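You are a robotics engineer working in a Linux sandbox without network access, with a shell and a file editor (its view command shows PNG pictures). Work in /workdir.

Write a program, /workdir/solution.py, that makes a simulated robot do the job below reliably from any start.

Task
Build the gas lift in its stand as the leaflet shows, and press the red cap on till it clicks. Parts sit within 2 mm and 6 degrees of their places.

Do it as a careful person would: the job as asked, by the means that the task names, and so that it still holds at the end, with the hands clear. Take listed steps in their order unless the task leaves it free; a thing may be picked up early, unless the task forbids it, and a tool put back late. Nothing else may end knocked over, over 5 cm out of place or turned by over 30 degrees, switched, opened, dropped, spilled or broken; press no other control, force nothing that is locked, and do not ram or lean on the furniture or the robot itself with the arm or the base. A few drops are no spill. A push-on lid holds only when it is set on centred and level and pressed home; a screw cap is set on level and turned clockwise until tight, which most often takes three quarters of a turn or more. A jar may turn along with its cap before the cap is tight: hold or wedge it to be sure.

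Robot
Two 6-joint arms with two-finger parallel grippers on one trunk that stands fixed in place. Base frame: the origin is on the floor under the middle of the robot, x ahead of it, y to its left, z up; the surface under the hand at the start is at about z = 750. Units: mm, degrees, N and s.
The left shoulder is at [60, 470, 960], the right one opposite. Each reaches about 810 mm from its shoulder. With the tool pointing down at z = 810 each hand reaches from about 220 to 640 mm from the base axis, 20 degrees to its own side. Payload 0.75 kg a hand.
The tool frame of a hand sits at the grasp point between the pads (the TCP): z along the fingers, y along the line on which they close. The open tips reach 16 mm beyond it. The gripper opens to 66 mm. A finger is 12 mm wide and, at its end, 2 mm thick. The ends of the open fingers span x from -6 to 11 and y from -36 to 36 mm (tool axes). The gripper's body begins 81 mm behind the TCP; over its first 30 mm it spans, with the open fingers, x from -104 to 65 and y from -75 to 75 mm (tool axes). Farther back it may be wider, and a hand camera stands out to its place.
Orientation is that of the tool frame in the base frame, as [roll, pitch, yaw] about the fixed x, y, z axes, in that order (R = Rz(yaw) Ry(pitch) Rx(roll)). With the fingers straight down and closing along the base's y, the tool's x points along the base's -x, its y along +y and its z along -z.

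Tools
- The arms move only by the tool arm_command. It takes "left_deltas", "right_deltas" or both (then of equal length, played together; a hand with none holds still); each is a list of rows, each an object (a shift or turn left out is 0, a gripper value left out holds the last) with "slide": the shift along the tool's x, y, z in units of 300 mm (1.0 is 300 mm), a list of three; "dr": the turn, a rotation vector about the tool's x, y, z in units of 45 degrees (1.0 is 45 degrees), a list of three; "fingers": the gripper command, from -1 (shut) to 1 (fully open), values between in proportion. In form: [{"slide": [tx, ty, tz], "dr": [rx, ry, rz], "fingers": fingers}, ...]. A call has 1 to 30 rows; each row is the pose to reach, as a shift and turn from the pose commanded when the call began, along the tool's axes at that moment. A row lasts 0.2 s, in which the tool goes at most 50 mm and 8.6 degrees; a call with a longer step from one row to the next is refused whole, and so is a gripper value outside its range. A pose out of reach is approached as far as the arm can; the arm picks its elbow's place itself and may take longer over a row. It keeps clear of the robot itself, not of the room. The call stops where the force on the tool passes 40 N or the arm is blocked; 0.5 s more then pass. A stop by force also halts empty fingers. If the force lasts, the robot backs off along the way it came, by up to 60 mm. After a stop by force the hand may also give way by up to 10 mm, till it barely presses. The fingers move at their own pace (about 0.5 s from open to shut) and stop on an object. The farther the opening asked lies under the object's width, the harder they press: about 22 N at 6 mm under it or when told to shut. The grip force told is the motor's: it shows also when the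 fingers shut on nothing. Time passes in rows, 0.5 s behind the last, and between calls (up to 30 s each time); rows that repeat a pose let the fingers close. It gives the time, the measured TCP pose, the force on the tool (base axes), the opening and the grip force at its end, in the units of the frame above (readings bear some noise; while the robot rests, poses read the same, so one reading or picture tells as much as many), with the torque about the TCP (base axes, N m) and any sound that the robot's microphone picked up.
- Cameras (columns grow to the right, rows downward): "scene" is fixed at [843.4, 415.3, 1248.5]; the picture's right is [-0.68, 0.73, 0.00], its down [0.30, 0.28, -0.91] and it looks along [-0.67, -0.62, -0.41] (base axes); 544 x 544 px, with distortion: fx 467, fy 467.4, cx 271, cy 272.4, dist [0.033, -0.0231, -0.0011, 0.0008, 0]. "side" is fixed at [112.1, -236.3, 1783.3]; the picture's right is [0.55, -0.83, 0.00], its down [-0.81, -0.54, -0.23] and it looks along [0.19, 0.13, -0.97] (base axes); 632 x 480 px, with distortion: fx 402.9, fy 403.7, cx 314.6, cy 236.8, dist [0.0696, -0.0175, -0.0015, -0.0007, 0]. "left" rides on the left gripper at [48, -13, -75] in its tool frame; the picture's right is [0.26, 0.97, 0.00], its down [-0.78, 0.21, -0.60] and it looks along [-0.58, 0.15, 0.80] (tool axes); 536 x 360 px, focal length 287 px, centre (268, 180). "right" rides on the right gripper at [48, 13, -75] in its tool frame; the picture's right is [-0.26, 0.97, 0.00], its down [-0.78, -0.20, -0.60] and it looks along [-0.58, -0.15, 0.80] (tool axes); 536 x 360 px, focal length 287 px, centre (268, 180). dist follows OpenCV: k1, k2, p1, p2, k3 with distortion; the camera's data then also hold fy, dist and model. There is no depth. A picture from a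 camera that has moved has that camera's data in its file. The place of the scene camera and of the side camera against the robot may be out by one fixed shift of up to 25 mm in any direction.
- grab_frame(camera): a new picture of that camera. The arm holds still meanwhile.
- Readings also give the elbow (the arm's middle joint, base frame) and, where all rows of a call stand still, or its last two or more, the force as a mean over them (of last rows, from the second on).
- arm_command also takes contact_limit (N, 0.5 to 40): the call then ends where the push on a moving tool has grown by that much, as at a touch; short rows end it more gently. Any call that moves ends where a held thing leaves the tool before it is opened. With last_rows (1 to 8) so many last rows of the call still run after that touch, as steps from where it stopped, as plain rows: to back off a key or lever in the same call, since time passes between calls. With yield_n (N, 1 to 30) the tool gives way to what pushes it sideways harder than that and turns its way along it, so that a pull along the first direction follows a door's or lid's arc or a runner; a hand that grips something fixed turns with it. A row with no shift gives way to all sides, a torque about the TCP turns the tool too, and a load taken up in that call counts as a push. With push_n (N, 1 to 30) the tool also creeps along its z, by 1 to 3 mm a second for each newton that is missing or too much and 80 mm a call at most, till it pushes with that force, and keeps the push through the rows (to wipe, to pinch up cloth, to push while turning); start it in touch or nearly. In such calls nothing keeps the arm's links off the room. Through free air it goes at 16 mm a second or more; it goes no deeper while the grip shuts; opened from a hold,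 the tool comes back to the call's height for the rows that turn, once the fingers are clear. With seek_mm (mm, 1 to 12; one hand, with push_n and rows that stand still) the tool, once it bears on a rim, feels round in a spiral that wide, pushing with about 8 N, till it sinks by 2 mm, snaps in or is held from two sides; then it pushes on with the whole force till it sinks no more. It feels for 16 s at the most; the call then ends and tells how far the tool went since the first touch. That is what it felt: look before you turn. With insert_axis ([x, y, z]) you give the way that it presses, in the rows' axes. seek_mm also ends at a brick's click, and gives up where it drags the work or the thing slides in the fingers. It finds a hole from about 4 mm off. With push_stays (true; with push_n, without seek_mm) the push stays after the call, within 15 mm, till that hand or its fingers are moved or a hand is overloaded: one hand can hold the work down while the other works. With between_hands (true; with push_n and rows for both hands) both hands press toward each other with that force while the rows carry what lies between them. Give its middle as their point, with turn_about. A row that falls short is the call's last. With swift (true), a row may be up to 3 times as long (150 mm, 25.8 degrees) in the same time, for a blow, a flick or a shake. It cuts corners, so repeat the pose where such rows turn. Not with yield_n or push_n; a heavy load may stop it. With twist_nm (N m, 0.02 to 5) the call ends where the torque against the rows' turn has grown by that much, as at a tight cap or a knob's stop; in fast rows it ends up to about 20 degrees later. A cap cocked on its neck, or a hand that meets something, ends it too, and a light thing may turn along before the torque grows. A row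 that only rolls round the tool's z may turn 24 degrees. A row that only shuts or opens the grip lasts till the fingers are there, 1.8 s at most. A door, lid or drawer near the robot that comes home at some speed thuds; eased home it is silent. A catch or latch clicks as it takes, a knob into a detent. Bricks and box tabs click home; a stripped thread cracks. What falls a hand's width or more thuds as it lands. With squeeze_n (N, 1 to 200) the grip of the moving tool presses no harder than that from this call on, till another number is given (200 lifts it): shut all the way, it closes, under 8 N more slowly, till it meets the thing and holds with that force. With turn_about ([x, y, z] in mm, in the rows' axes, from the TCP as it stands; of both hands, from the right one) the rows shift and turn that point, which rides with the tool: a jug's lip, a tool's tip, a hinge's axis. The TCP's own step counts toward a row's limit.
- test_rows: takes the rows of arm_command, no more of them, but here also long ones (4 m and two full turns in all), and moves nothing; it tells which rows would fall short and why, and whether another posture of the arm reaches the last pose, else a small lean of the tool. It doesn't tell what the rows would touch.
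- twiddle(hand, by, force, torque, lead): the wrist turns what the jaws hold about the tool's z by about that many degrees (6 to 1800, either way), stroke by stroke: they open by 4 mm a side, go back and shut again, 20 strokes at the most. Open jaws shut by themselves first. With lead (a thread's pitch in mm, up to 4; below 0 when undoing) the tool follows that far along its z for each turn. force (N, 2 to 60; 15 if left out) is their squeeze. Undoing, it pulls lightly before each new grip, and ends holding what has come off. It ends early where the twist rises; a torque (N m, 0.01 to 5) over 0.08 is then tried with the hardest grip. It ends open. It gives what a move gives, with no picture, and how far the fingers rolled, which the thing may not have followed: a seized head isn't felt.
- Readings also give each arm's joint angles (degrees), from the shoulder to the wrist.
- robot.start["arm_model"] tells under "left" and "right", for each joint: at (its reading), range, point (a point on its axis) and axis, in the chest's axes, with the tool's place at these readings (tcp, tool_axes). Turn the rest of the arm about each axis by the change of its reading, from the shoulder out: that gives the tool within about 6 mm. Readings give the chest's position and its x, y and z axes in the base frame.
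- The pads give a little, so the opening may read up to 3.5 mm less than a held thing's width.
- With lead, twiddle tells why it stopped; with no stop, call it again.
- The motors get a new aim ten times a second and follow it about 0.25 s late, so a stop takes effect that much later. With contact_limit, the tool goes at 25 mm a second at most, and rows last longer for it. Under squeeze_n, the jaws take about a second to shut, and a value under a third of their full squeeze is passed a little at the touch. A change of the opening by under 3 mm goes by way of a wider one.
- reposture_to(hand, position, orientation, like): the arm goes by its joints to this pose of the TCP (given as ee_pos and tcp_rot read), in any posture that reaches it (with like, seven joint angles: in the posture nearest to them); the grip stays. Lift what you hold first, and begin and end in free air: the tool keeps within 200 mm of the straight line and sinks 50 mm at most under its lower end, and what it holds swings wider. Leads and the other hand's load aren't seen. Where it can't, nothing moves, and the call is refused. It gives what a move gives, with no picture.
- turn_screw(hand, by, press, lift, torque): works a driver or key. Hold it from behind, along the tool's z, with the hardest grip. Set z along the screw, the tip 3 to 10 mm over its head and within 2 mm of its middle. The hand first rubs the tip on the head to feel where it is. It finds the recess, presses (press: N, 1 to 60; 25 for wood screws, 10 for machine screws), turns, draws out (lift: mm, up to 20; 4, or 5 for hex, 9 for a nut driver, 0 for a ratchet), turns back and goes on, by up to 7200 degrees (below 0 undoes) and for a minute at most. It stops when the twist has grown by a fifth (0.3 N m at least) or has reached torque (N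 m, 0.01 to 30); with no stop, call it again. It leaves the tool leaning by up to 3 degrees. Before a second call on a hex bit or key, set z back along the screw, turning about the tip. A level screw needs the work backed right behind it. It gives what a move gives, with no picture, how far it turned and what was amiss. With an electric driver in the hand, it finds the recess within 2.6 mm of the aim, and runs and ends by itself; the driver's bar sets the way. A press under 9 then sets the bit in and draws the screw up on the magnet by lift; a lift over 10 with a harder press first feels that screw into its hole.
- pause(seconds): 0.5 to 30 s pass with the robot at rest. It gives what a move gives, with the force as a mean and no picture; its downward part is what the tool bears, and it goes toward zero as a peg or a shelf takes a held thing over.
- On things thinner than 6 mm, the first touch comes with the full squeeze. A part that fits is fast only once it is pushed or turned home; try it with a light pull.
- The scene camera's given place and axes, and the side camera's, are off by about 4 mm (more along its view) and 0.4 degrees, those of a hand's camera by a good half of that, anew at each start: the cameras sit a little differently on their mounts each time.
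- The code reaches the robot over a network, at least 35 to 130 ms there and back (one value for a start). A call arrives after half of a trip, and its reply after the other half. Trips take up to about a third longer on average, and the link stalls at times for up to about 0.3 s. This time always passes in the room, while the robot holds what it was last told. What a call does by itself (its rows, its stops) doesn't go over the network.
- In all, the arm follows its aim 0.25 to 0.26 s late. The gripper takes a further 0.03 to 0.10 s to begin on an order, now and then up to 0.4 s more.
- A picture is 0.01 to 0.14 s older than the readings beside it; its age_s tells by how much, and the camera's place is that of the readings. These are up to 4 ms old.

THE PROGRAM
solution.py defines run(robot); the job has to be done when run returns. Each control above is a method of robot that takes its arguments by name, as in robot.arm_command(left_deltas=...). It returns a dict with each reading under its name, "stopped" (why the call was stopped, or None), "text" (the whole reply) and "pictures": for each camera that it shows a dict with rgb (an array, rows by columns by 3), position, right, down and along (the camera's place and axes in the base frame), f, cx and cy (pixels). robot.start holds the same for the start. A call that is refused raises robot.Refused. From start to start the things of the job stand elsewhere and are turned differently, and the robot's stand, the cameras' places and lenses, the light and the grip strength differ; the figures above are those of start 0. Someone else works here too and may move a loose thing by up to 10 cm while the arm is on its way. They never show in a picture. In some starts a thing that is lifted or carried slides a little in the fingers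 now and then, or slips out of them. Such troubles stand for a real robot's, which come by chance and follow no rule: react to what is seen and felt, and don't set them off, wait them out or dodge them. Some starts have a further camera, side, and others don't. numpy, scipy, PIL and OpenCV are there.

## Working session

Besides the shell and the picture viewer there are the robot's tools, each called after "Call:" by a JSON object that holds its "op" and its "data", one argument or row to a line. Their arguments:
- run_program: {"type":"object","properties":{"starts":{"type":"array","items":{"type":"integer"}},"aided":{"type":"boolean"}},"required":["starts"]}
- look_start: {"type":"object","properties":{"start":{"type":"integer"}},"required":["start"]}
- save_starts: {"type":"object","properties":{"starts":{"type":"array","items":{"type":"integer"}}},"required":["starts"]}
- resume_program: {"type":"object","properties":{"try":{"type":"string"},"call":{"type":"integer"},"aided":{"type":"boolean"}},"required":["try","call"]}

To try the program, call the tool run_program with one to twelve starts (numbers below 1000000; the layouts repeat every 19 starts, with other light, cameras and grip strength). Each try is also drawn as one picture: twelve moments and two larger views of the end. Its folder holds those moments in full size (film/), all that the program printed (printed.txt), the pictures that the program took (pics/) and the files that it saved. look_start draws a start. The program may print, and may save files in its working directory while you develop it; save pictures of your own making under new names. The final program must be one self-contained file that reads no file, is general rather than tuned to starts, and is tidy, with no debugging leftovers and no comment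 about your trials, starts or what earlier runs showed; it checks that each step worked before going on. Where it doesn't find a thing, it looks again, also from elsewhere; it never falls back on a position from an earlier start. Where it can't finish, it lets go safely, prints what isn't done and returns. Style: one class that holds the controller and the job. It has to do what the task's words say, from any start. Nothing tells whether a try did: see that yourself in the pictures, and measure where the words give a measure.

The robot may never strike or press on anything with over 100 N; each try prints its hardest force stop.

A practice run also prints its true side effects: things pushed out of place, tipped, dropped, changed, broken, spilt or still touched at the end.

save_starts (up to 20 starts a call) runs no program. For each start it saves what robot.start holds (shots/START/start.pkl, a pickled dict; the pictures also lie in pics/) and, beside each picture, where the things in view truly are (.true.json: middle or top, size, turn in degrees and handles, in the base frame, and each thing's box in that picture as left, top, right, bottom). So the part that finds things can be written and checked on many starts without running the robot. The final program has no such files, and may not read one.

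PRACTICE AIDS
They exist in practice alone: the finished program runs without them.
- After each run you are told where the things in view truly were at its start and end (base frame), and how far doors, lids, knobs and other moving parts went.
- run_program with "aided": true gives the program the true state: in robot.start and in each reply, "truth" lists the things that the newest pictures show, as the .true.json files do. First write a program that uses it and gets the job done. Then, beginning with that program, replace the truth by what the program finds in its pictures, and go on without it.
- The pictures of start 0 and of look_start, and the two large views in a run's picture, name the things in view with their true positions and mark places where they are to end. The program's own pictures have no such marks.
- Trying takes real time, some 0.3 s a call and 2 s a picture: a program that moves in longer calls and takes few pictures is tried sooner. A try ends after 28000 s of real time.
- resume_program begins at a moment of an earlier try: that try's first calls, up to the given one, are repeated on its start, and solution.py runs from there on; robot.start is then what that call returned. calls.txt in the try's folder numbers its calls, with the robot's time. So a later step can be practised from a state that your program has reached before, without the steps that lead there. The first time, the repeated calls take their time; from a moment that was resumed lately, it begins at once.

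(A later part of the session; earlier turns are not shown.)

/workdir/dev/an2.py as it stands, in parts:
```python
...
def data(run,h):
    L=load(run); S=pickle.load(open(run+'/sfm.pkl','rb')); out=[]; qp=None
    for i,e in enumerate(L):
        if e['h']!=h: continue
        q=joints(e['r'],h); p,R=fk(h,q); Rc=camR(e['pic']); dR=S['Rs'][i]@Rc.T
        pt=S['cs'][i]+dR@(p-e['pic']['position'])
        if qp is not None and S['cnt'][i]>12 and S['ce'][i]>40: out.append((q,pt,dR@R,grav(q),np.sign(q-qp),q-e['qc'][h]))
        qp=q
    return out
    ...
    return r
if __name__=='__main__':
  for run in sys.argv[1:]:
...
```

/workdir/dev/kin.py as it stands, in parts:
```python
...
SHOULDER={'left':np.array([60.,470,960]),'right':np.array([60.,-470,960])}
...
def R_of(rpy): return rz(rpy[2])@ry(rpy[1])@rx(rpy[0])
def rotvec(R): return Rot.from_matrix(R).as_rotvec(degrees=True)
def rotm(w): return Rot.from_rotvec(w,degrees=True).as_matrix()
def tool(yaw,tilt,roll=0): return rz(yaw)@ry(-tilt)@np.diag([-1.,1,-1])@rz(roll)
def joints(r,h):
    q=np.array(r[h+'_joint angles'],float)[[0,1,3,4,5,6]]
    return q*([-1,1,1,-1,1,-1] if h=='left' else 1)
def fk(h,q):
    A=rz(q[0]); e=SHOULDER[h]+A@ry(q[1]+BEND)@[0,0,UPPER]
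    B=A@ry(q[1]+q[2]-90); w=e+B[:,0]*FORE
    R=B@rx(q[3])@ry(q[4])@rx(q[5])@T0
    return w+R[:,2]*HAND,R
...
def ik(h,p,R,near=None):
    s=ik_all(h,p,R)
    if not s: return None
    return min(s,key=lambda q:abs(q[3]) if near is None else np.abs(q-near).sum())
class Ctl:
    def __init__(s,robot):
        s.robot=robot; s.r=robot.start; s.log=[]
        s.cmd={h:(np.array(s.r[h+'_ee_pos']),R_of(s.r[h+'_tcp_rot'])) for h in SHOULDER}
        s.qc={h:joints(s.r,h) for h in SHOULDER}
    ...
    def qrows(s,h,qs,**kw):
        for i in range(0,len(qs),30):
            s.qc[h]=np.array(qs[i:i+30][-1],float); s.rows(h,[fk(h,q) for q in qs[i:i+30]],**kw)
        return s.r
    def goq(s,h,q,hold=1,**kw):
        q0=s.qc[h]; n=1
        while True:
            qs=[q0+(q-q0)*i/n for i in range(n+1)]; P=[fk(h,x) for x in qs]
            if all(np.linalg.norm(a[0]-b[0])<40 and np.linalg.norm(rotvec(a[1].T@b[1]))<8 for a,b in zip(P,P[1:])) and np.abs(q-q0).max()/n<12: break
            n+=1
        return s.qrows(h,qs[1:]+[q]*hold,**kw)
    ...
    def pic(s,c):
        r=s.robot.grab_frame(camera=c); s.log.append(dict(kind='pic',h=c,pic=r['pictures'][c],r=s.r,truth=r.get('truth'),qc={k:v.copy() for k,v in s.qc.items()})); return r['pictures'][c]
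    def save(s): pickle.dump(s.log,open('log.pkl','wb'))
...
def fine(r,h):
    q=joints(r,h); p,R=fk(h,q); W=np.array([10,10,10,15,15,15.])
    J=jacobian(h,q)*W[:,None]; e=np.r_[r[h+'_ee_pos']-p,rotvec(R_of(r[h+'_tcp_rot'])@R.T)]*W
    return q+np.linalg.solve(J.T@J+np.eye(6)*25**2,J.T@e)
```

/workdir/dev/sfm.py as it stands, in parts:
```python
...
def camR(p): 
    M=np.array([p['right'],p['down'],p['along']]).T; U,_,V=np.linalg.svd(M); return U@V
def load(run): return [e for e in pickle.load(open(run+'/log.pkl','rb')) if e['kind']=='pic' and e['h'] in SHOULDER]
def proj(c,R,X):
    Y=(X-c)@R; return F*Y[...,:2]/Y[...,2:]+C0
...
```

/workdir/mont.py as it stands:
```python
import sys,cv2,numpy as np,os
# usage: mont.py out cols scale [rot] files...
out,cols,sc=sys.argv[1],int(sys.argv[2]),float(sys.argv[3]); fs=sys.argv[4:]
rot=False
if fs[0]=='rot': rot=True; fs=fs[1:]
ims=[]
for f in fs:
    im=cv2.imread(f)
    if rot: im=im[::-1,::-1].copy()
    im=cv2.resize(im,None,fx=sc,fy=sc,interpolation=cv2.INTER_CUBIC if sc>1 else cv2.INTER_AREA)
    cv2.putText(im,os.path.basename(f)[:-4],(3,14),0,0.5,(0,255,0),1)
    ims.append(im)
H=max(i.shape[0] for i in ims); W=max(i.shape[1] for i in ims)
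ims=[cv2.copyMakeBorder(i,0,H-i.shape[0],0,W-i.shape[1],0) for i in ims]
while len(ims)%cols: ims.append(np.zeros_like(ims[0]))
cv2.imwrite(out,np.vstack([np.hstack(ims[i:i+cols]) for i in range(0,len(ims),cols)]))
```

```bash
cd /workdir; cat $(ls -d runs/*/ | tail -1)out.txt
```

```text
fast [ 2.8 -1.3  8.5] [-1.2  0.4 -1.7] [-1.2 -2.2 -1.3] [-0.3  0.4 -0.6] [-1.8  2.5 -0.7] [ 0.05 -0.14  0.31  0.12  0.41 -0.02]
slow [ 1.1 -0.8  6.7] [ 0.  -1.   1.2] [ 0.5 -1.7 -0.4] [ 0.7 -1.2  0.2] [ 0.3 -0.2 -0.4] [ 0.01  0.02  0.05  0.02 -0.15  0.01]
integ [14.3  4.2  1.3  1.2  2.1  3.1  2.3  1.8  1.8  1.5] [ 0.07  0.11  0.08  0.09  0.09 -0.01]
fast [ 0.6 -1.6  7.9] [ 2.5 -0.9  1.2] [ 0.   1.1 -0.2] [ 1.4  0.9 -1.3] [-0.7 -0.   0.1] [-0.07  0.09 -0.2   0.04  0.41  0.01]
slow [ 0.1 -1.   6.9] [ 0.7 -1.4 -1.1] [ 1.2  0.9 -0.1] [ 1.6 -1.9  1.1] [0.9 0.7 1.1] [ 0.16 -0.27  0.26 -0.08 -0.43 -0.02]
integ [14.2  5.4  2.6  2.1  2.9  2.1  0.8  1.6  2.8  2.9] [-0.02  0.15  0.34  0.12 -0.54 -0.01]
fast [ 1.5 -2.9  4.8] [0.5 0.5 4.7] [ 0.8  1.4 -0.1] [ 1.5 -0.1  1.3] [-0.9 -0.6 -0.8] [-0.18  0.02  0.12  0.16 -0.08 -0.21]
slow [ 2.1 -3.5  8.7] [-0.6  1.4 -0.5] [-1.4  0.4 -1.6] [ 1.   1.1 -0.4] [ 0.3 -0.3  1. ] [ 0.09 -0.19  0.15 -0.25 -0.35  0.11]
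integ [13.8  3.6  2.8  2.2  1.2  0.4  0.4  2.7  3.3  3.1] [0.02 0.11 0.21 0.27 0.22 0.01]
fast [ 1.8 -0.1  6.3] [ 0.6 -1.6  0.2] [-0.1 -0.4  1. ] [ 0.7 -0.   0.8] [-2.9 -0.1 -0.2] [-0.42 -0.26  0.35  0.25  0.01 -0.75]
slow [ 1.3 -2.2  8.4] [ 0.2 -1.  -0.8] [-1.4  0.8 -1.1] [-0.3 -1.1  0.9] [ 1.  -1.3 -1. ] [-0.11  0.26 -0.09  0.23 -0.34 -0.28]
integ [15.8  4.1  1.1  1.5  1.8  1.9  2.   1.7  1.8  1.5] [-0.02  0.17  0.06 -0.05 -0.01 -0.17]
fast [ 2.3 -2.6  8.2] [-0.9  0.7 -0.1] [-2.2 -0.2 -2.1] [ 0.7  1.9 -1.7] [-0.5 -0.8  1.3] [-0.14 -0.16 -0.04  0.02  0.01 -0.14]
slow [ 1.5 -1.5  6.5] [ 1.6 -0.4  2.7] [-1.9  0.9  0.6] [ 0.3 -2.7  0. ] [-0.4 -0.4  0.2] [-0.02  0.01 -0.06 -0.12  0.08 -0.04]
integ [15.5  5.1  0.9  1.   1.7  1.2  1.2  1.3  1.3  1.3] [-0.07  0.1   0.07 -0.01 -0.16 -0.44]
fast [ 0.4 -1.8  7.7] [0.5 0.4 0.3] [-1.  -0.8 -1.4] [ 0.7  1.5 -1.6] [-0.2  0.1  1.7] [-0.   -0.18 -0.04 -0.03  0.08 -0.04]
slow [ 0.6 -2.2  6.8] [ 1.7  0.9 -0.2] [-0.7 -1.4  2.3] [-0.7  0.7 -1.3] [0.8 0.1 1.5] [ 0.1  -0.08 -0.16 -0.04  0.06  0.16]
integ [14.6  3.9  3.   2.   1.1  1.2  3.   1.5  1.6  1.8] [-0.    0.12  0.1   0.28 -0.14  0.08]
[[-0.    0.02  0.15  0.39  0.52  0.56  0.66  0.85  0.95  1.2   1.24  1.25  1.32  1.32  1.39  1.49  1.64  1.76  1.77  1.81  1.98  2.24  2.27  2.45  2.47]
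 [-0.01  0.    0.01 -0.    0.04  0.07  0.08  0.13  0.18  0.25  0.54  0.56  0.52  0.57  0.92  1.09  1.21  1.24  1.27  1.29  1.71  1.74  1.73  1.85  1.85]
 [ 0.09  0.09  0.1   0.4   0.49  0.48  0.71  1.04  1.02  1.02  0.98  1.57  1.55  1.58  1.63  1.55  1.53  1.56  1.59  2.07  2.15  2.14  2.24  2.22  2.3 ]
 [ 0.01  0.    0.02  0.02  0.02  0.42  0.45  0.45  0.5   0.5   0.84  0.83  0.89  0.89  1.2   1.21  1.2   1.22  1.63  1.6   1.62  1.64  2.01  2.02  2.  ]
 [-0.3   0.1   0.4   0.2   0.48  0.71  0.51  0.52  0.73  0.73  1.18  0.82  1.02  1.    1.62  1.93  2.01  2.12  2.11  1.85  2.22  2.2   2.22  2.44  2.43]
 [-0.    0.01  0.11  0.32  0.5   0.5   0.52  0.72  0.89  1.1   1.11  1.1   1.19  1.19  1.22  1.31  1.48  1.58  1.58  1.58  1.71  1.92  2.    2.09  2.1 ]]
[[ 0.01  0.01  0.02 -0.02  0.02 -0.11 -0.19 -0.2  -0.55 -0.56 -0.55 -0.86 -0.87 -0.91 -0.95 -1.06 -1.22 -1.25 -1.28 -1.54 -1.59 -1.61 -1.74 -1.91 -1.96]
 [ 0.12  0.27  0.28  0.28  0.26  0.28  0.26  0.26  0.23  0.24  0.22  0.2   0.19  0.17  0.18 -0.13 -0.12 -0.13 -0.38 -0.4  -0.53 -0.84 -0.94 -1.04 -1.07]
 [-0.01 -0.04 -0.05 -0.06 -0.18 -0.18 -0.2  -0.45 -0.46 -0.48 -0.67 -0.66 -0.69 -0.79 -0.88 -1.15 -1.27 -1.36 -1.42 -1.96 -2.03 -1.97 -2.06 -2.06 -2.18]
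 [ 0.02  0.02  0.02 -0.32 -0.3  -0.28 -0.5  -0.66 -0.57 -0.88 -0.87 -0.79 -1.07 -1.06 -1.29 -1.47 -1.47 -1.59 -1.8  -1.78 -1.91 -2.08 -2.19 -2.22 -2.37]
 [ 0.28  0.14  0.11 -0.2   0.09 -0.53 -0.45 -0.29 -0.59 -0.61 -0.5  -0.91 -1.23 -1.01 -1.03 -1.19 -1.02 -1.02 -1.46 -1.12 -1.23 -1.62 -1.91 -1.81 -2.02]
 [ 0.01  0.    0.   -0.01  0.   -0.19 -0.29 -0.3  -0.6  -0.6  -0.6  -0.91 -0.99 -1.   -0.99 -1.01 -1.12 -1.12 -1.11 -1.32 -1.32 -1.31 -1.41 -1.53 -1.6 ]]
66 65.9
50 49.9
26 25.9
10 9.9
0 0.0
225 [428.7, 225.5, 797.1] [-6.21, 4.83, 1.74] [[431.0, 173.0, 771.0]]
221 [428.8, 221.0, 797.1] [-6.77, 5.35, 1.72] [[431.0, 173.0, 771.0]]
217 [428.8, 217.3, 797.2] [-6.91, 5.36, 1.8] [[431.0, 173.0, 771.0]]
213 [428.8, 213.8, 797.2] [-7.08, 5.36, 1.72] [[431.0, 173.0, 771.0]]
209 [428.3, 210.3, 797.4] [-6.6, 5.37, 1.84] [[431.0, 173.0, 771.0]]
205 [429.2, 209.1, 797.4] [-8.85, 7.95, 4.03] [[431.0, 173.0, 771.0]]
201 [429.3, 209.1, 797.5] [-10.56, 10.52, 5.55] [[431.0, 173.0, 771.0]]
197 [429.4, 208.9, 797.6] [-14.46, 14.66, 8.9] [[431.0, 173.0, 771.0]]
193 [429.5, 208.9, 797.7] [-17.0, 18.39, 11.23] [[431.0, 173.0, 771.0]]
189 [429.6, 208.8, 797.7] [-20.07, 21.47, 15.5] [[431.0, 173.0, 771.0]]
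185 [429.7, 208.7, 797.8] [-22.89, 24.6, 17.71] [[431.0, 173.0, 771.0]]
```

```bash
cd /workdir/dev; cat > exp4.py <<'E'
CAL={'left':dict(off=[-0.09,0.34,-0.25,0.87,-1.97,-0.18],base=[-7.39,-0.28,-3.17,-0.54,-0.16,-0.09]),'right':dict(off=[0.9,-1.1,-0.0,-4.92,-1.47,-1.08],base=[-1.46,5.21,5.49,-0.96,0.94,0.9])}
def run(robot):
    np.set_printoptions(suppress=True,precision=2,linewidth=200)
    f=open('out.txt','w')
    def P(*a): print(*a,file=f,flush=True)
    c=Ctl(robot)
    def tq(h,p,R):
        B=rotm(CAL[h]['base'][3:]); q=ik(h,SHOULDER[h]+B.T@(np.array(p)-CAL[h]['base'][:3]-SHOULDER[h]),B.T@R)
        return None if q is None else q-CAL[h]['off']
    def go(h,p,tilt,roll=0,pic=True,**kw):
        d=np.array(p)-SHOULDER[h]; q=tq(h,p,tool(np.degrees(np.arctan2(d[1],d[0])),tilt,roll))
        if q is None: P('noik',h,p); return
        c.goq(h,q,hold=2,**kw); P(h,p,tilt,roll,q,joints(c.r,h)-q)
        if pic: c.pic(h)
    home=np.array([0,-10,90,0,90,0.])
    for g in SHOULDER: c.goq(g,home)
    h='left'
    go(h,[431,173,900],0); go(h,[431,173,830],0); go(h,[431,173,815],0,60); go(h,[431,173,815],-25,0); go(h,[420,190,825],25,0)
    go(h,[319,117,850],0,pic=False); go(h,[319,117,775],0); go(h,[319,117,785],-25);  go(h,[303,-16,830],0,pic=False);go(h,[303,-16,778],0);go(h,[303,-16,860],0,pic=False)
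    go(h,[330,50,990],10,pic=False); go(h,[425,-30,960],45); go(h,[425,-30,950],60);go(h,[415,-15,925],40); go(h,[405,0,880],35); go(h,[400,10,810],30); go(h,[330,50,990],10,pic=False)
    go(h,[560,100,980],40)
    for w in(50,26,10,0):
        c.qrows(h,[c.qc[h]]*3,fingers=w); c.pic(h); P(w,c.r[h+'_gripper_width'])
    c.goq(h,home,fingers=66)
    h='right'
    go(h,[356,-333,960],0); go(h,[356,-333,900],0); go(h,[340,-170,960],0,pic=False)
    for w in(50,26,10,0,66):
        c.qrows(h,[c.qc[h]]*3,fingers=w); c.pic(h); P(w,c.r[h+'_gripper_width'])
    go(h,[355,-170,795],0); go(h,[355,-170,795],-15);  go(h,[355,-170,795],25); go(h,[345,-120,800],20); go(h,[340,-170,960],0,pic=False)
    # look at the left gripper
    go('left',[380,130,960],0,0,pic=False)
    go(h,[370,-130,1000],55,0)
    for roll in(-90,-45,45,90):
        go('left',[380,130,960],0,roll,pic=False); c.pic(h)
    c.goq('left',home)
    go(h,[300,-200,1050],0,150); go(h,[250,-300,1050],0,-120); go(h,[250,-100,1000],-10,0)
    # how near the platform will the controller go
    for x in(230,210,200,190,180):
        for roll in(0,90,180):
            go(h,[250,-230,900],0,0,pic=False) if x==230 and roll==0 else None
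            p0,R0=c.cmd[h]; R=tool(0,0,roll)
            rows=[{'slide':list(R0.T@(np.array(p)-p0)/300),'dr':list(rotvec(R0.T@R)/45)} for p in([x,-300,900],[x,-300,770])]
            P(x,roll,robot.test_rows(right_deltas=rows)['text'])
    c.save()
E
cat kin.py exp4.py > ../solution.py
```

```text
(no output)
```

Call:
{"op": "run_program", "data": {
  "starts": [1],
  "aided": true
}}

```text
start 1: the program ran to its end; ended at 119 s after 103 calls; force stops 0; side effects: none; picture: runs/007_start1/film.png
truly, at the start (base frame, mm): gas lift stand middle [431.0, 173.0, 771.0], turned 84.0 degrees; gas cylinder middle [440.0, -50.0, 851.0], turned -90.0 degrees; rubber buffer middle [319.0, 117.0, 758.0], turned -134.0 degrees; bearing washer middle [355.0, -105.0, 771.0], turned -90.0 degrees; ball cage middle [355.0, -170.0, 772.0], turned -90.0 degrees; bearing washer middle [355.0, -235.0, 771.0], turned -90.0 degrees; outer tube middle [356.0, -333.0, 813.0], turned 31.0 degrees; retaining cap middle [303.0, -16.0, 759.0], turned 43.0 degrees; gas lift parts board middle [400.0, -140.0, 766.0], turned -90.0 degrees; screw middle [586.0, 274.0, 821.0], turned -90.0 degrees; gas lift leaflet middle [720.0, 40.0, 963.0], turned -90.0 degrees
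truly, at the end (base frame, mm): gas lift stand middle [431.0, 173.0, 771.0], turned 84.0 degrees; gas cylinder middle [440.0, -50.0, 851.0], turned -90.0 degrees; rubber buffer middle [319.0, 117.0, 758.0], turned -134.0 degrees; bearing washer middle [355.0, -105.0, 771.0], turned -90.0 degrees; ball cage middle [355.0, -170.0, 772.0], turned -90.0 degrees; bearing washer middle [355.0, -235.0, 771.0], turned -90.0 degrees; outer tube middle [356.0, -333.0, 813.0], turned 31.0 degrees; retaining cap middle [303.0, -16.0, 759.0], turned 43.0 degrees; gas lift parts board middle [400.0, -140.0, 766.0], turned -90.0 degrees; screw middle [586.0, 274.0, 821.0], turned -90.0 degrees; cross-head screwdriver middle [616.0, 450.0, 764.0], turned -95.0 degrees
truly, parts that move: gas lift column slides from 0 (shut) to 100 (open) mm: 100 at the start, 100 to 100 on the way, 100 at the end; tension knob turns from 0 (shut) to 2160 (open) degrees: 720 at the start, 720 to 720 on the way, 720 at the end; rocking housing turns from 0 (shut) to 12 (open) degrees: -0 at the start, -0 to -0 on the way, -0 at the end
```

```bash
cd /workdir; R=$(ls -d runs/*/ | tail -1); grep -v '^left \[\|^right \[' ${R}out.txt | cut -c1-220; python3 mont.py my/a.png 5 0.7 $(ls ${R}pics/*left.png ${R}pics/*right.png | grep -v 000_)
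```

```text
50 49.9
26 25.9
10 9.9
0 0.0
50 49.9
26 25.9
10 9.9
0 0.0
66 65.9
230 0 every row is in reach
230 90 right hand would fall short: row 2 (row 2: the arm would meet the robot's body; short by 24.0 mm and 0.0 degrees; no clear posture reaches the last pose from here; it does with the tool turned by [0.0, 15.0, 0.0] 
230 180 every row is in reach
210 0 every row is in reach
210 90 right hand would fall short: row 2 (row 2: the arm would meet the robot's body; short by 70.0 mm and 0.0 degrees; no clear posture reaches the last pose from here)
210 180 every row is in reach
200 0 right hand would fall short: row 2 (row 2: the arm would meet the robot's body; short by 21.0 mm and 0.0 degrees; no clear posture reaches the last pose from here; it does with the tool turned by [-11.0, 11.0, 0.0]
200 90 right hand would fall short: row 2 (row 2: the arm would meet the robot's body; short by 78.0 mm and 0.0 degrees; no clear posture reaches the last pose from here)
200 180 every row is in reach
190 0 right hand would fall short: row 2 (row 2: the arm would meet the robot's body; short by 47.0 mm and 0.0 degrees; no clear posture reaches the last pose from here; it does with the tool turned by [0.0, 15.0, 0.0] d
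190 90 right hand would fall short: row 2 (row 2: the arm would meet the robot's body; short by 78.0 mm and 0.0 degrees; no clear posture reaches the last pose from here)
190 180 right hand would fall short: row 2 (row 2: the arm would meet the robot's body; short by 37.0 mm and 0.0 degrees; no clear posture reaches the last pose from here; it does with the tool turned by [0.0, 15.0, 0.0]
180 0 right hand would fall short: row 2 (row 2: the arm would meet the robot's body; short by 81.0 mm and 0.0 degrees; no clear posture reaches the last pose from here)
180 90 right hand would fall short: row 2 (row 2: the arm would meet the robot's body; short by 80.0 mm and 0.0 degrees; no clear posture reaches the last pose from here)
180 180 right hand would fall short: row 2 (row 2: the arm would meet the robot's body; short by 62.0 mm and 0.0 degrees; no clear posture reaches the last pose from here)
```

View /workdir/my/a.png

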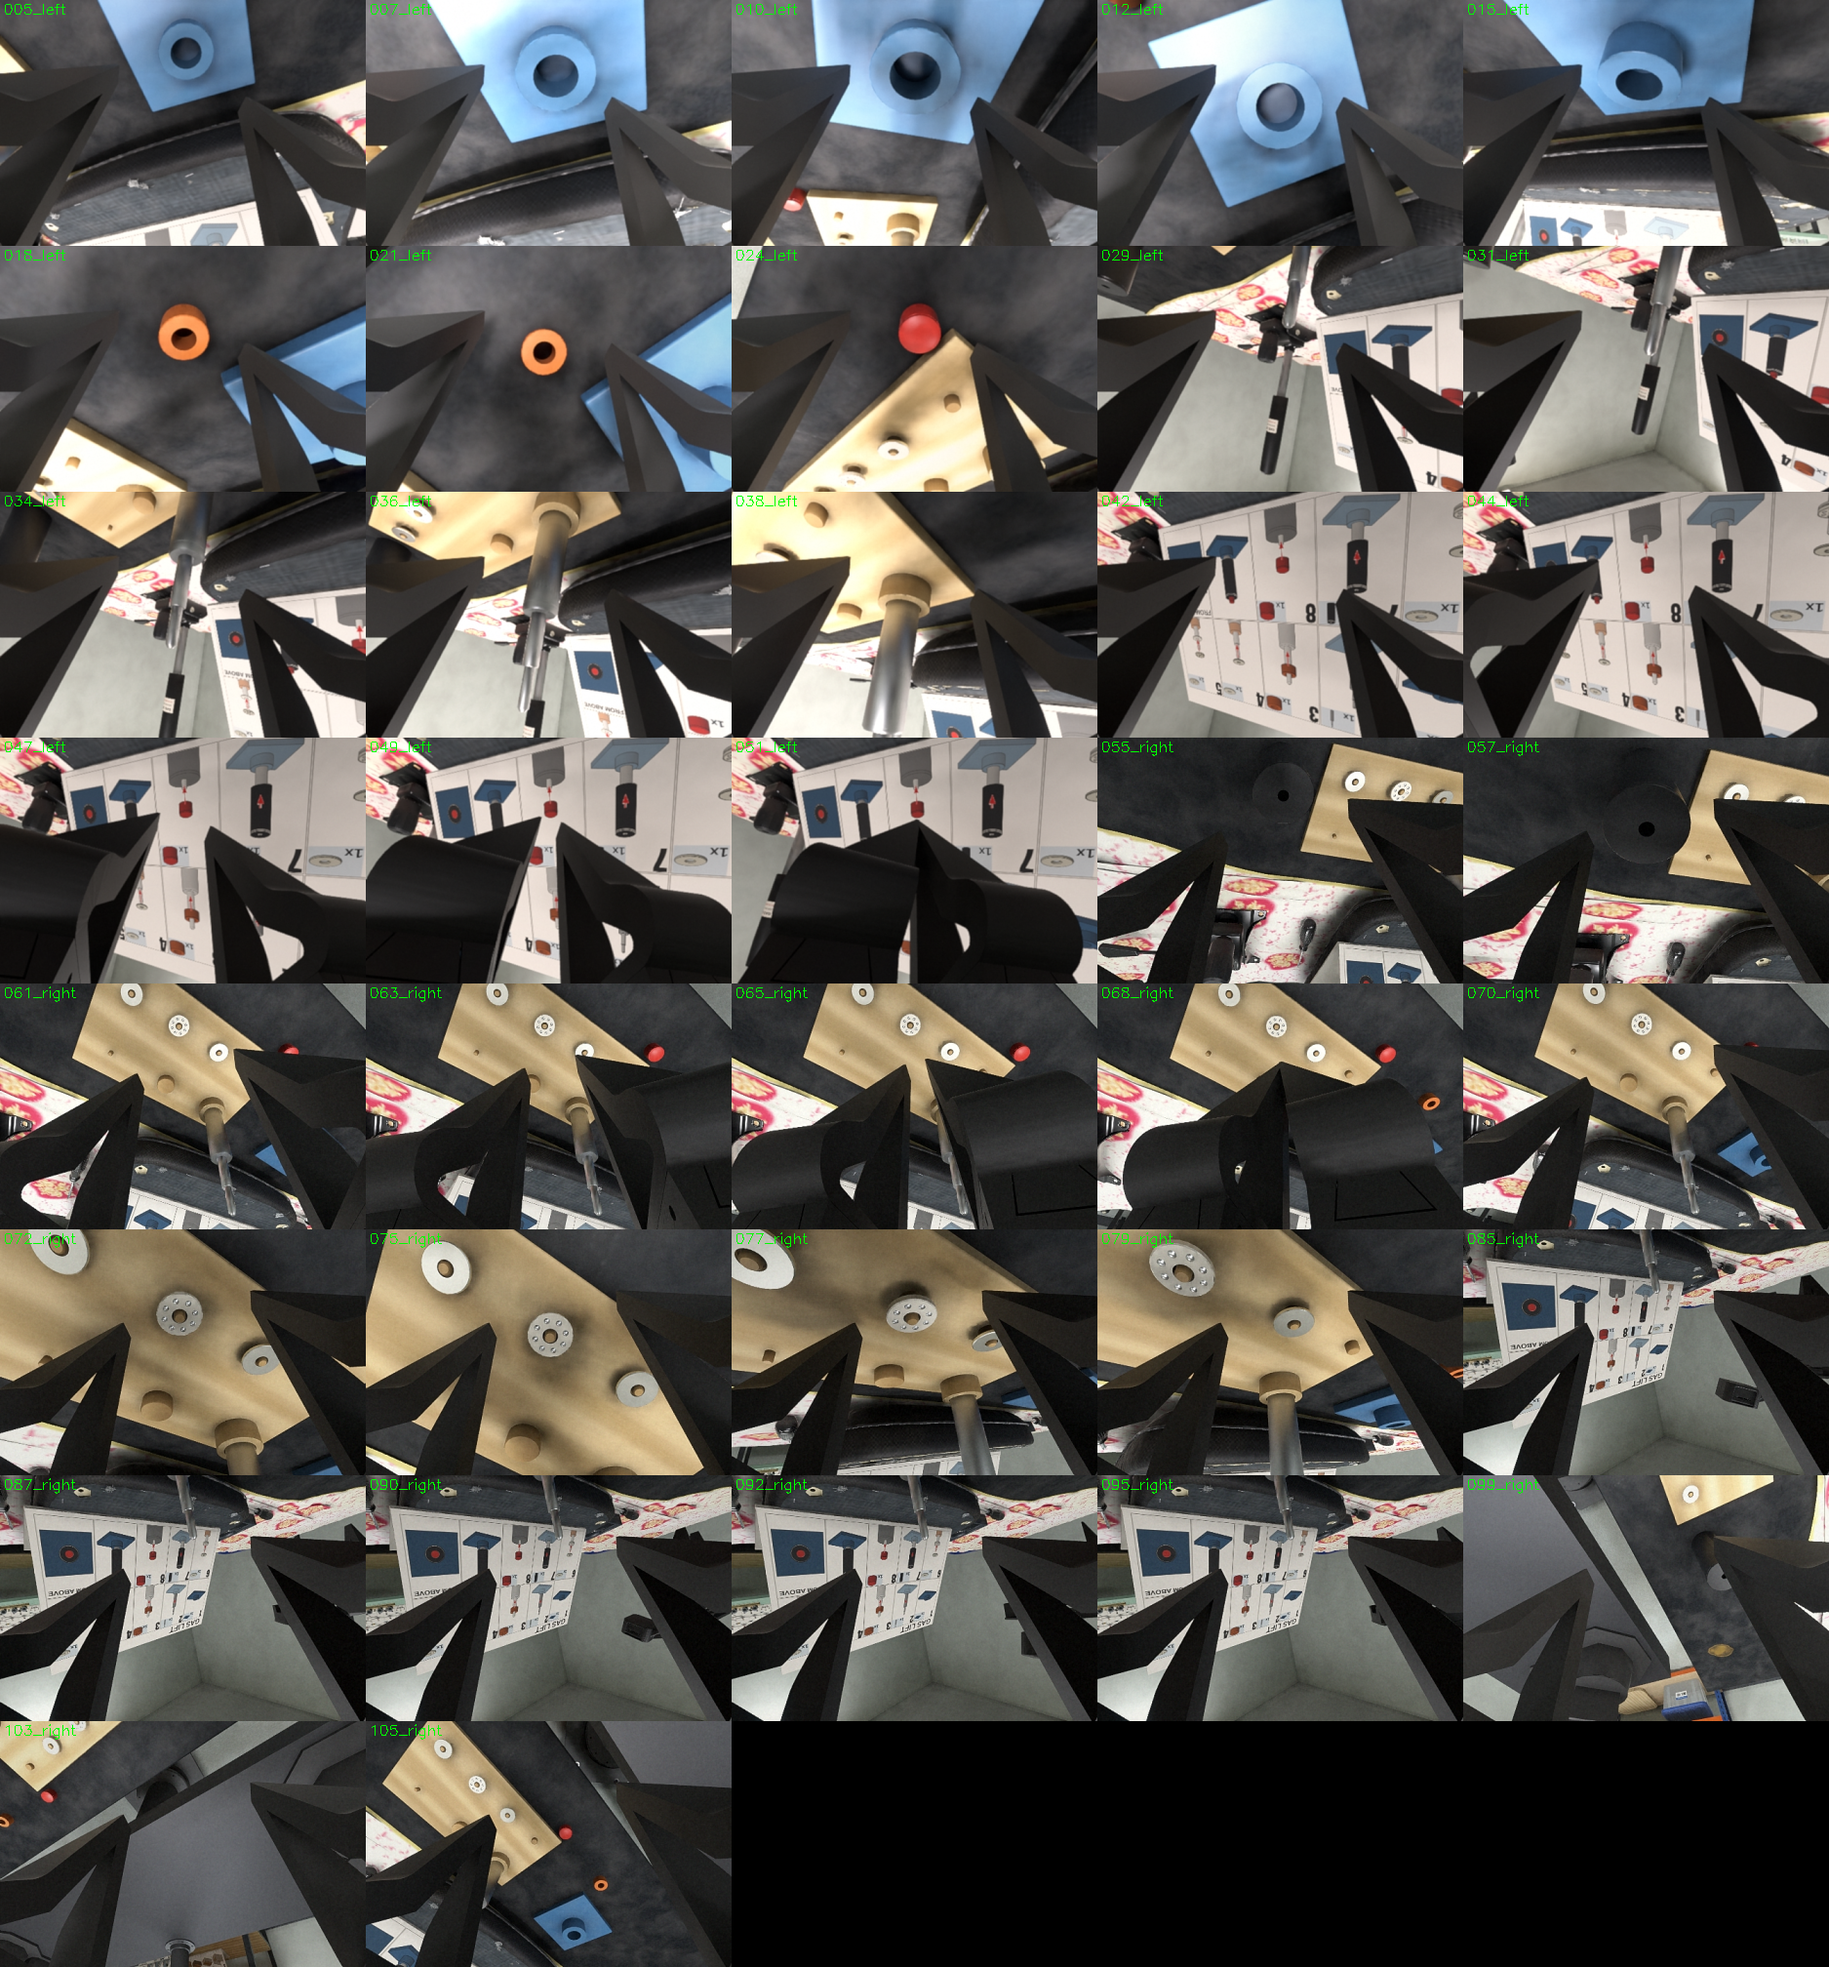

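```bash
cd /workdir/dev; cat > geo1.py <<'E'
from an2 import *
import os
def model(run,h):
    D=data(run,h)
    def f(x,q):
        p,R=fk(h,q+x[:6]); p=p+R@x[12:15]; R=R@rotm(x[15:]); B=rotm(x[9:12]); return SHOULDER[h]+B@(p-SHOULDER[h])+x[6:9],B@R
    def res(x):
        o=[]
        for q,pt,Rt,*_ in D:
            p,R=f(x,q); o.append(np.r_[pt-p,5*rotvec(Rt@R.T)])
        return np.r_[np.ravel(o),x*np.r_[[.1]*15,3,3,3]]
    return least_squares(res,np.zeros(18),loss='soft_l1').x
if not os.path.exists('m1.pkl'): pickle.dump({(s,h):model(f'../runs/005_start{s}',h) for s in(1,20,12) for h in SHOULDER},open('m1.pkl','wb'))
M=pickle.load(open('m1.pkl','rb'))
def campose(e,s=1):
    h=e['h']; x=M[s,h]; q=fine(e['r'],h); p0,R0=fk(h,q); cl=R0.T@(e['pic']['position']-p0); Rl=R0.T@camR(e['pic'])
    p,R=fk(h,q+x[:6]); p=p+R@x[12:15]; R=R@rotm(x[15:]); B=rotm(x[9:12]); p=SHOULDER[h]+B@(p-SHOULDER[h])+x[6:9]; R=B@R
    return p+R@cl,R@Rl
def rect(e,o,u,v,ur,vr,sc=8,pose=None):
    c,R=pose or campose(e); a=np.arange(ur[0],ur[1],1/sc); b=np.arange(vr[1],vr[0],-1/sc)
    X=np.array(o)+a[None,:,None]*u+b[:,None,None]*v; uv=proj(c,R,X).astype(np.float32)
    im=cv2.remap(e['pic']['rgb'][:,:,::-1].copy(),uv[...,0],uv[...,1],cv2.INTER_CUBIC)
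    for t in range(int(ur[0]),int(ur[1])):
        x=int((t-ur[0])*sc); cv2.line(im,(x,0),(x,10 if t%5==0 else 4),(0,255,0))
        if t%10==0: cv2.putText(im,str(t),(x-8,22),0,.35,(0,255,0))
    for t in range(int(vr[0]),int(vr[1])):
        y=int((vr[1]-t)*sc); cv2.line(im,(0,y),(10 if t%5==0 else 4,y),(0,255,0))
        if t%10==0: cv2.putText(im,str(t),(12,y+4),0,.35,(0,255,0))
    return im
def side(e,xy,ur,vr,sc=8):
    c,_=campose(e); d=np.r_[xy-c[:2],0]; d/=np.linalg.norm(d); return rect(e,[*xy,0],np.cross(d,[0,0,1]),np.array([0,0,1.]),ur,vr,sc)
def top(e,p,r,sc=8): return rect(e,p,np.array([1.,0,0]),np.array([0,1.,0]),(-r,r),(-r,r),sc)
def row(ims):
    H=max(i.shape[0] for i in ims); return np.hstack([cv2.copyMakeBorder(i,0,H-i.shape[0],0,2,0) for i in ims])
def col(ims):
    W=max(i.shape[1] for i in ims); return np.vstack([cv2.copyMakeBorder(i,0,2,0,W-i.shape[1],0) for i in ims])
if __name__=='__main__':
    for k,v in M.items(): print(k,v)
    L=load('../runs/007_start1')
    a=row([side(L[9],np.array([440,-50]),(-15,15),(895,950),12),side(L[11],np.array([440,-50]),(-22,22),(860,948),7.5),side(L[12],np.array([440,-50]),(-30,30),(745,827),8),col([top(L[3],[431,173,792],33,5),top(L[3],[431,173,762],33,5)]),col([top(L[6],[319,117,766],16,10),top(L[19],[356,-333,876],30,5.5)])])
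    b=row([top(L[26],[355,-170,775],16,10),top(L[26],[355,-235,772],16,10),side(L[27],np.array([355,-170]),(-16,16),(755,787),10),side(L[28],np.array([355,-105]),(-16,16),(755,787),10),side(L[7],np.array([303,-16]),(-16,16),(740,790),6.4)])
    cv2.imwrite('../my/a.png',col([a,b]))
E
python3 geo1.py
```

```text
(1, 'left') [-0.1   0.18 -0.25  0.88 -1.97 -0.38 -7.52 -0.01 -3.54 -0.35  0.03 -0.1   1.47  0.13 -1.11 -0.08  0.16 -0.  ]
(1, 'right') [ 0.88 -0.75 -0.04 -4.92 -1.46 -2.19 -2.5   4.57  5.79 -0.92  0.92  0.88 -0.08 -2.48 -1.47  0.01  0.28 -0.  ]
(20, 'left') [-0.02  0.14 -0.33  0.86 -1.98 -0.03 -9.2  -1.33 -2.78 -0.28  0.22 -0.02  2.83 -2.51 -2.59 -0.01 -0.12 -0.  ]
(20, 'right') [ 0.92 -0.77 -0.12 -4.87 -1.42 -2.05 -3.9   4.21  5.81 -1.06  0.82  0.92  2.66  1.32 -3.37 -0.24 -0.06 -0.  ]
(12, 'left') [ 0.06 -0.43 -0.5   0.18 -0.47 -1.05 -5.43  1.28 -2.45 -0.36  0.8   0.06  0.46 -0.16 -1.13 -0.23 -0.06 -0.  ]
(12, 'right') [ 0.09  0.19  0.21 -1.2  -0.56  0.21 -2.7   4.4   8.72 -0.92 -0.18  0.09 -0.24  1.07  2.45 -0.06 -0.02  0.  ]
```

View /workdir/my/a.png

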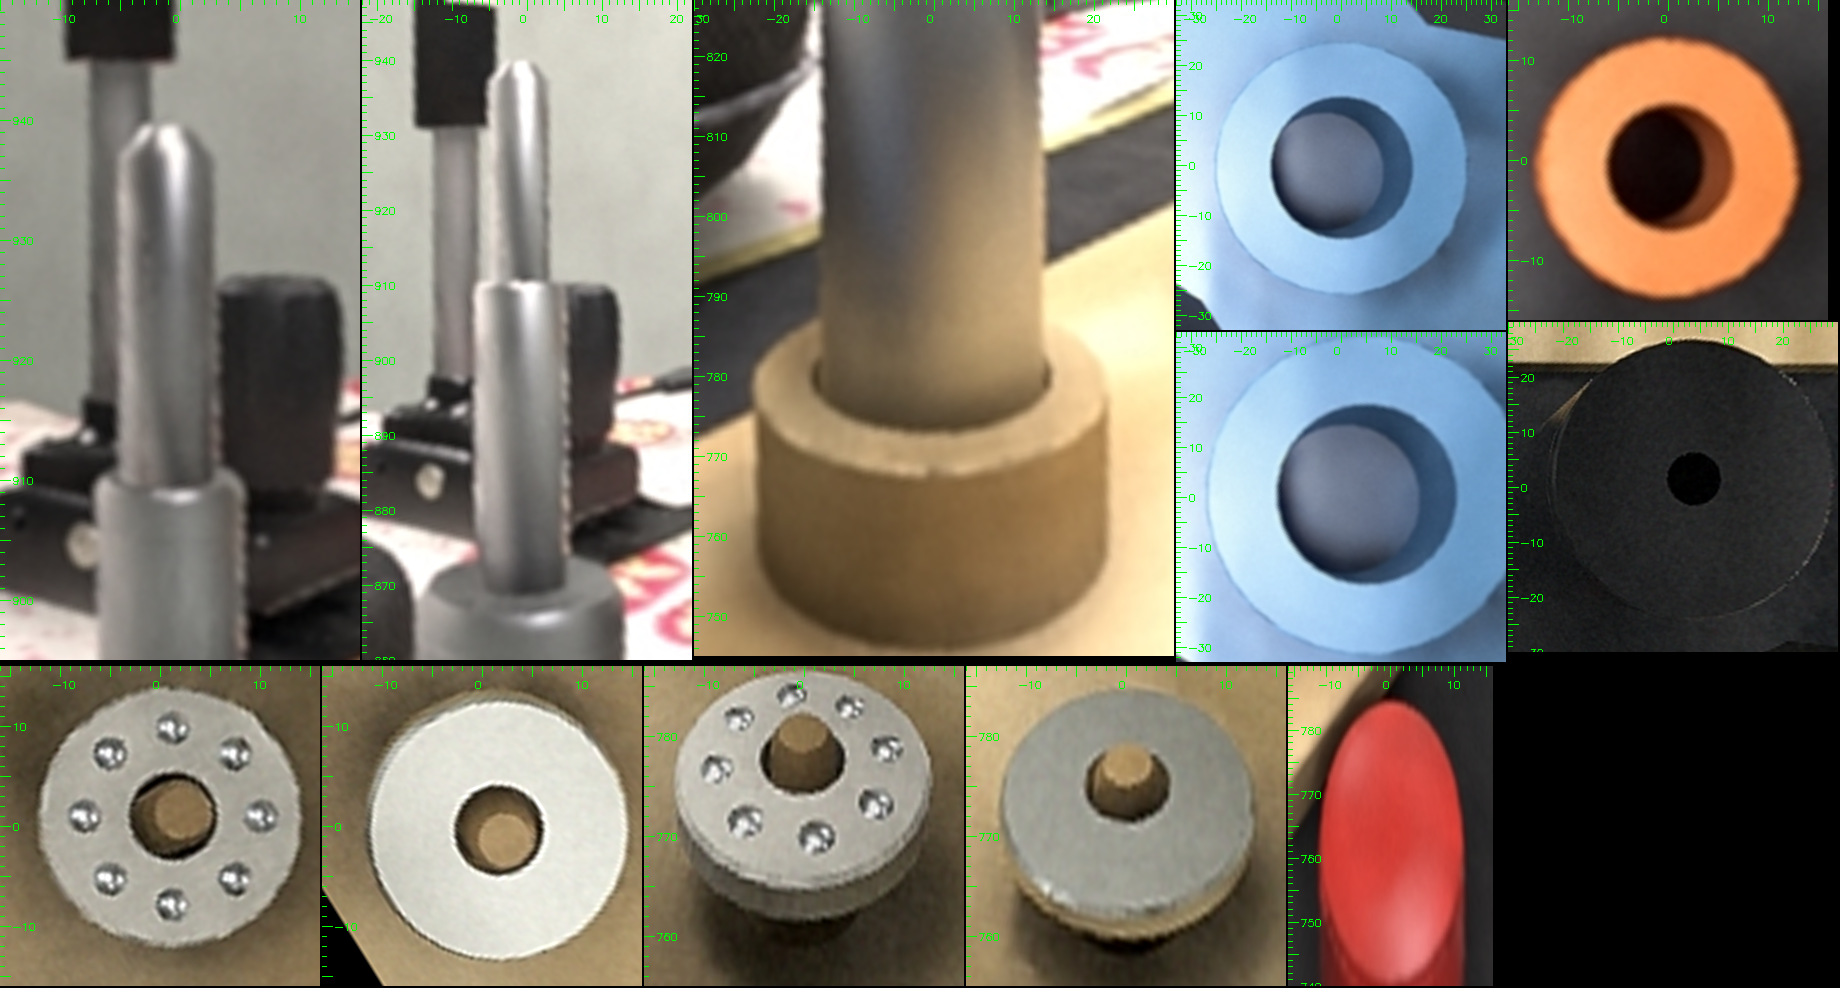

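```bash
cd /workdir/dev; cat > geo2.py <<'E'
from geo1 import *
L=load('../runs/007_start1')
def toolcam(e,s=1):
    h=e['h']; x=M[s,h]; q=fine(e['r'],h); p0,R0=fk(h,q); cl=R0.T@(e['pic']['position']-p0); Rl=R0.T@camR(e['pic'])
    return x[12:15]+rotm(x[15:])@cl,rotm(x[15:])@Rl
if __name__=='__main__':
    ims=[]
    X=np.array([1.,0,0]);Y=np.array([0,1.,0]);Z=np.array([0,0,1.])
    for i,s in((13,1),(13,-1),(15,1),(24,-1)):
        e=L[i]; w=e['r'][e['h']+'_gripper_width']; print(toolcam(e)[0],w)
        im=rect(e,[0,s*w/2,0],X,Z,(-25,25),(-70,25),5,toolcam(e)); ims.append((255*(im/255.)**.5).astype(np.uint8))
    g=lambda i:(255*(cv2.resize(L[i]['pic']['rgb'][:,:,::-1],None,fx=1.3,fy=1.3)/255.)**.5).astype(np.uint8)
    d=pickle.load(open('../shots/5/start.pkl','rb')); d2=pickle.load(open('../shots/1/start.pkl','rb'))
    def ext(d,h,cam,u,ur):
        p=d['pictures'][cam]; R=R_of(d[h+'_tcp_rot']); o=np.array(d[h+'_ee_pos']); sc=2
        a=np.arange(ur[0],ur[1],1/sc); b=np.arange(-260,40,1/sc); P=o+a[None,:,None]*(R@u)+b[:,None,None]*R[:,2]
        Yc=(P-p['position'])@camR(p); xy=Yc[...,:2]/Yc[...,2:]; r2=(xy**2).sum(-1,keepdims=True); uv=(xy*(1+p['dist'][0]*r2+p['dist'][1]*r2**2)*p['f']+[p['cx'],p['cy']]).astype(np.float32)
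        im=(255*(cv2.remap(p['rgb'][:,:,::-1].copy(),uv[...,0],uv[...,1],cv2.INTER_CUBIC)/255.)**.6).astype(np.uint8)
        for t in range(ur[0],ur[1],20): cv2.line(im,(int((t-ur[0])*sc),0),(int((t-ur[0])*sc),600),(0,160,0)); cv2.putText(im,str(t),(int((t-ur[0])*sc),595),0,.35,(0,0,255))
        for t in range(-260,40,20): cv2.line(im,(0,int((t+260)*sc)),(600,int((t+260)*sc)),(0,160,0)); cv2.putText(im,str(t),(0,int((t+260)*sc)),0,.35,(0,0,255))
        print(R.T@(p['position']-o)); return im
    d3=pickle.load(open('../shots/8/start.pkl','rb')); d4=pickle.load(open('../shots/16/start.pkl','rb'))
    cv2.imwrite('../my/a.png',col([row(ims+[g(15)]),row([ext(d3,'left','scene',X,(-120,120)),ext(d4,'right','scene',X,(-120,120)),ext(d2,'left','scene',Y,(-120,120))])]))
E
python3 geo2.py
```

```text
[ 49.41 -12.89 -75.92] 65.9
[ 49.41 -12.89 -75.92] 65.9
[ 49.21 -12.78 -75.69] 25.9
[ 47.3   10.79 -76.41] 65.9
[ 44.88 544.12 -71.9 ]
[ 132.46 -482.82 -202.89]
[548.92 373.95 -12.01]
```

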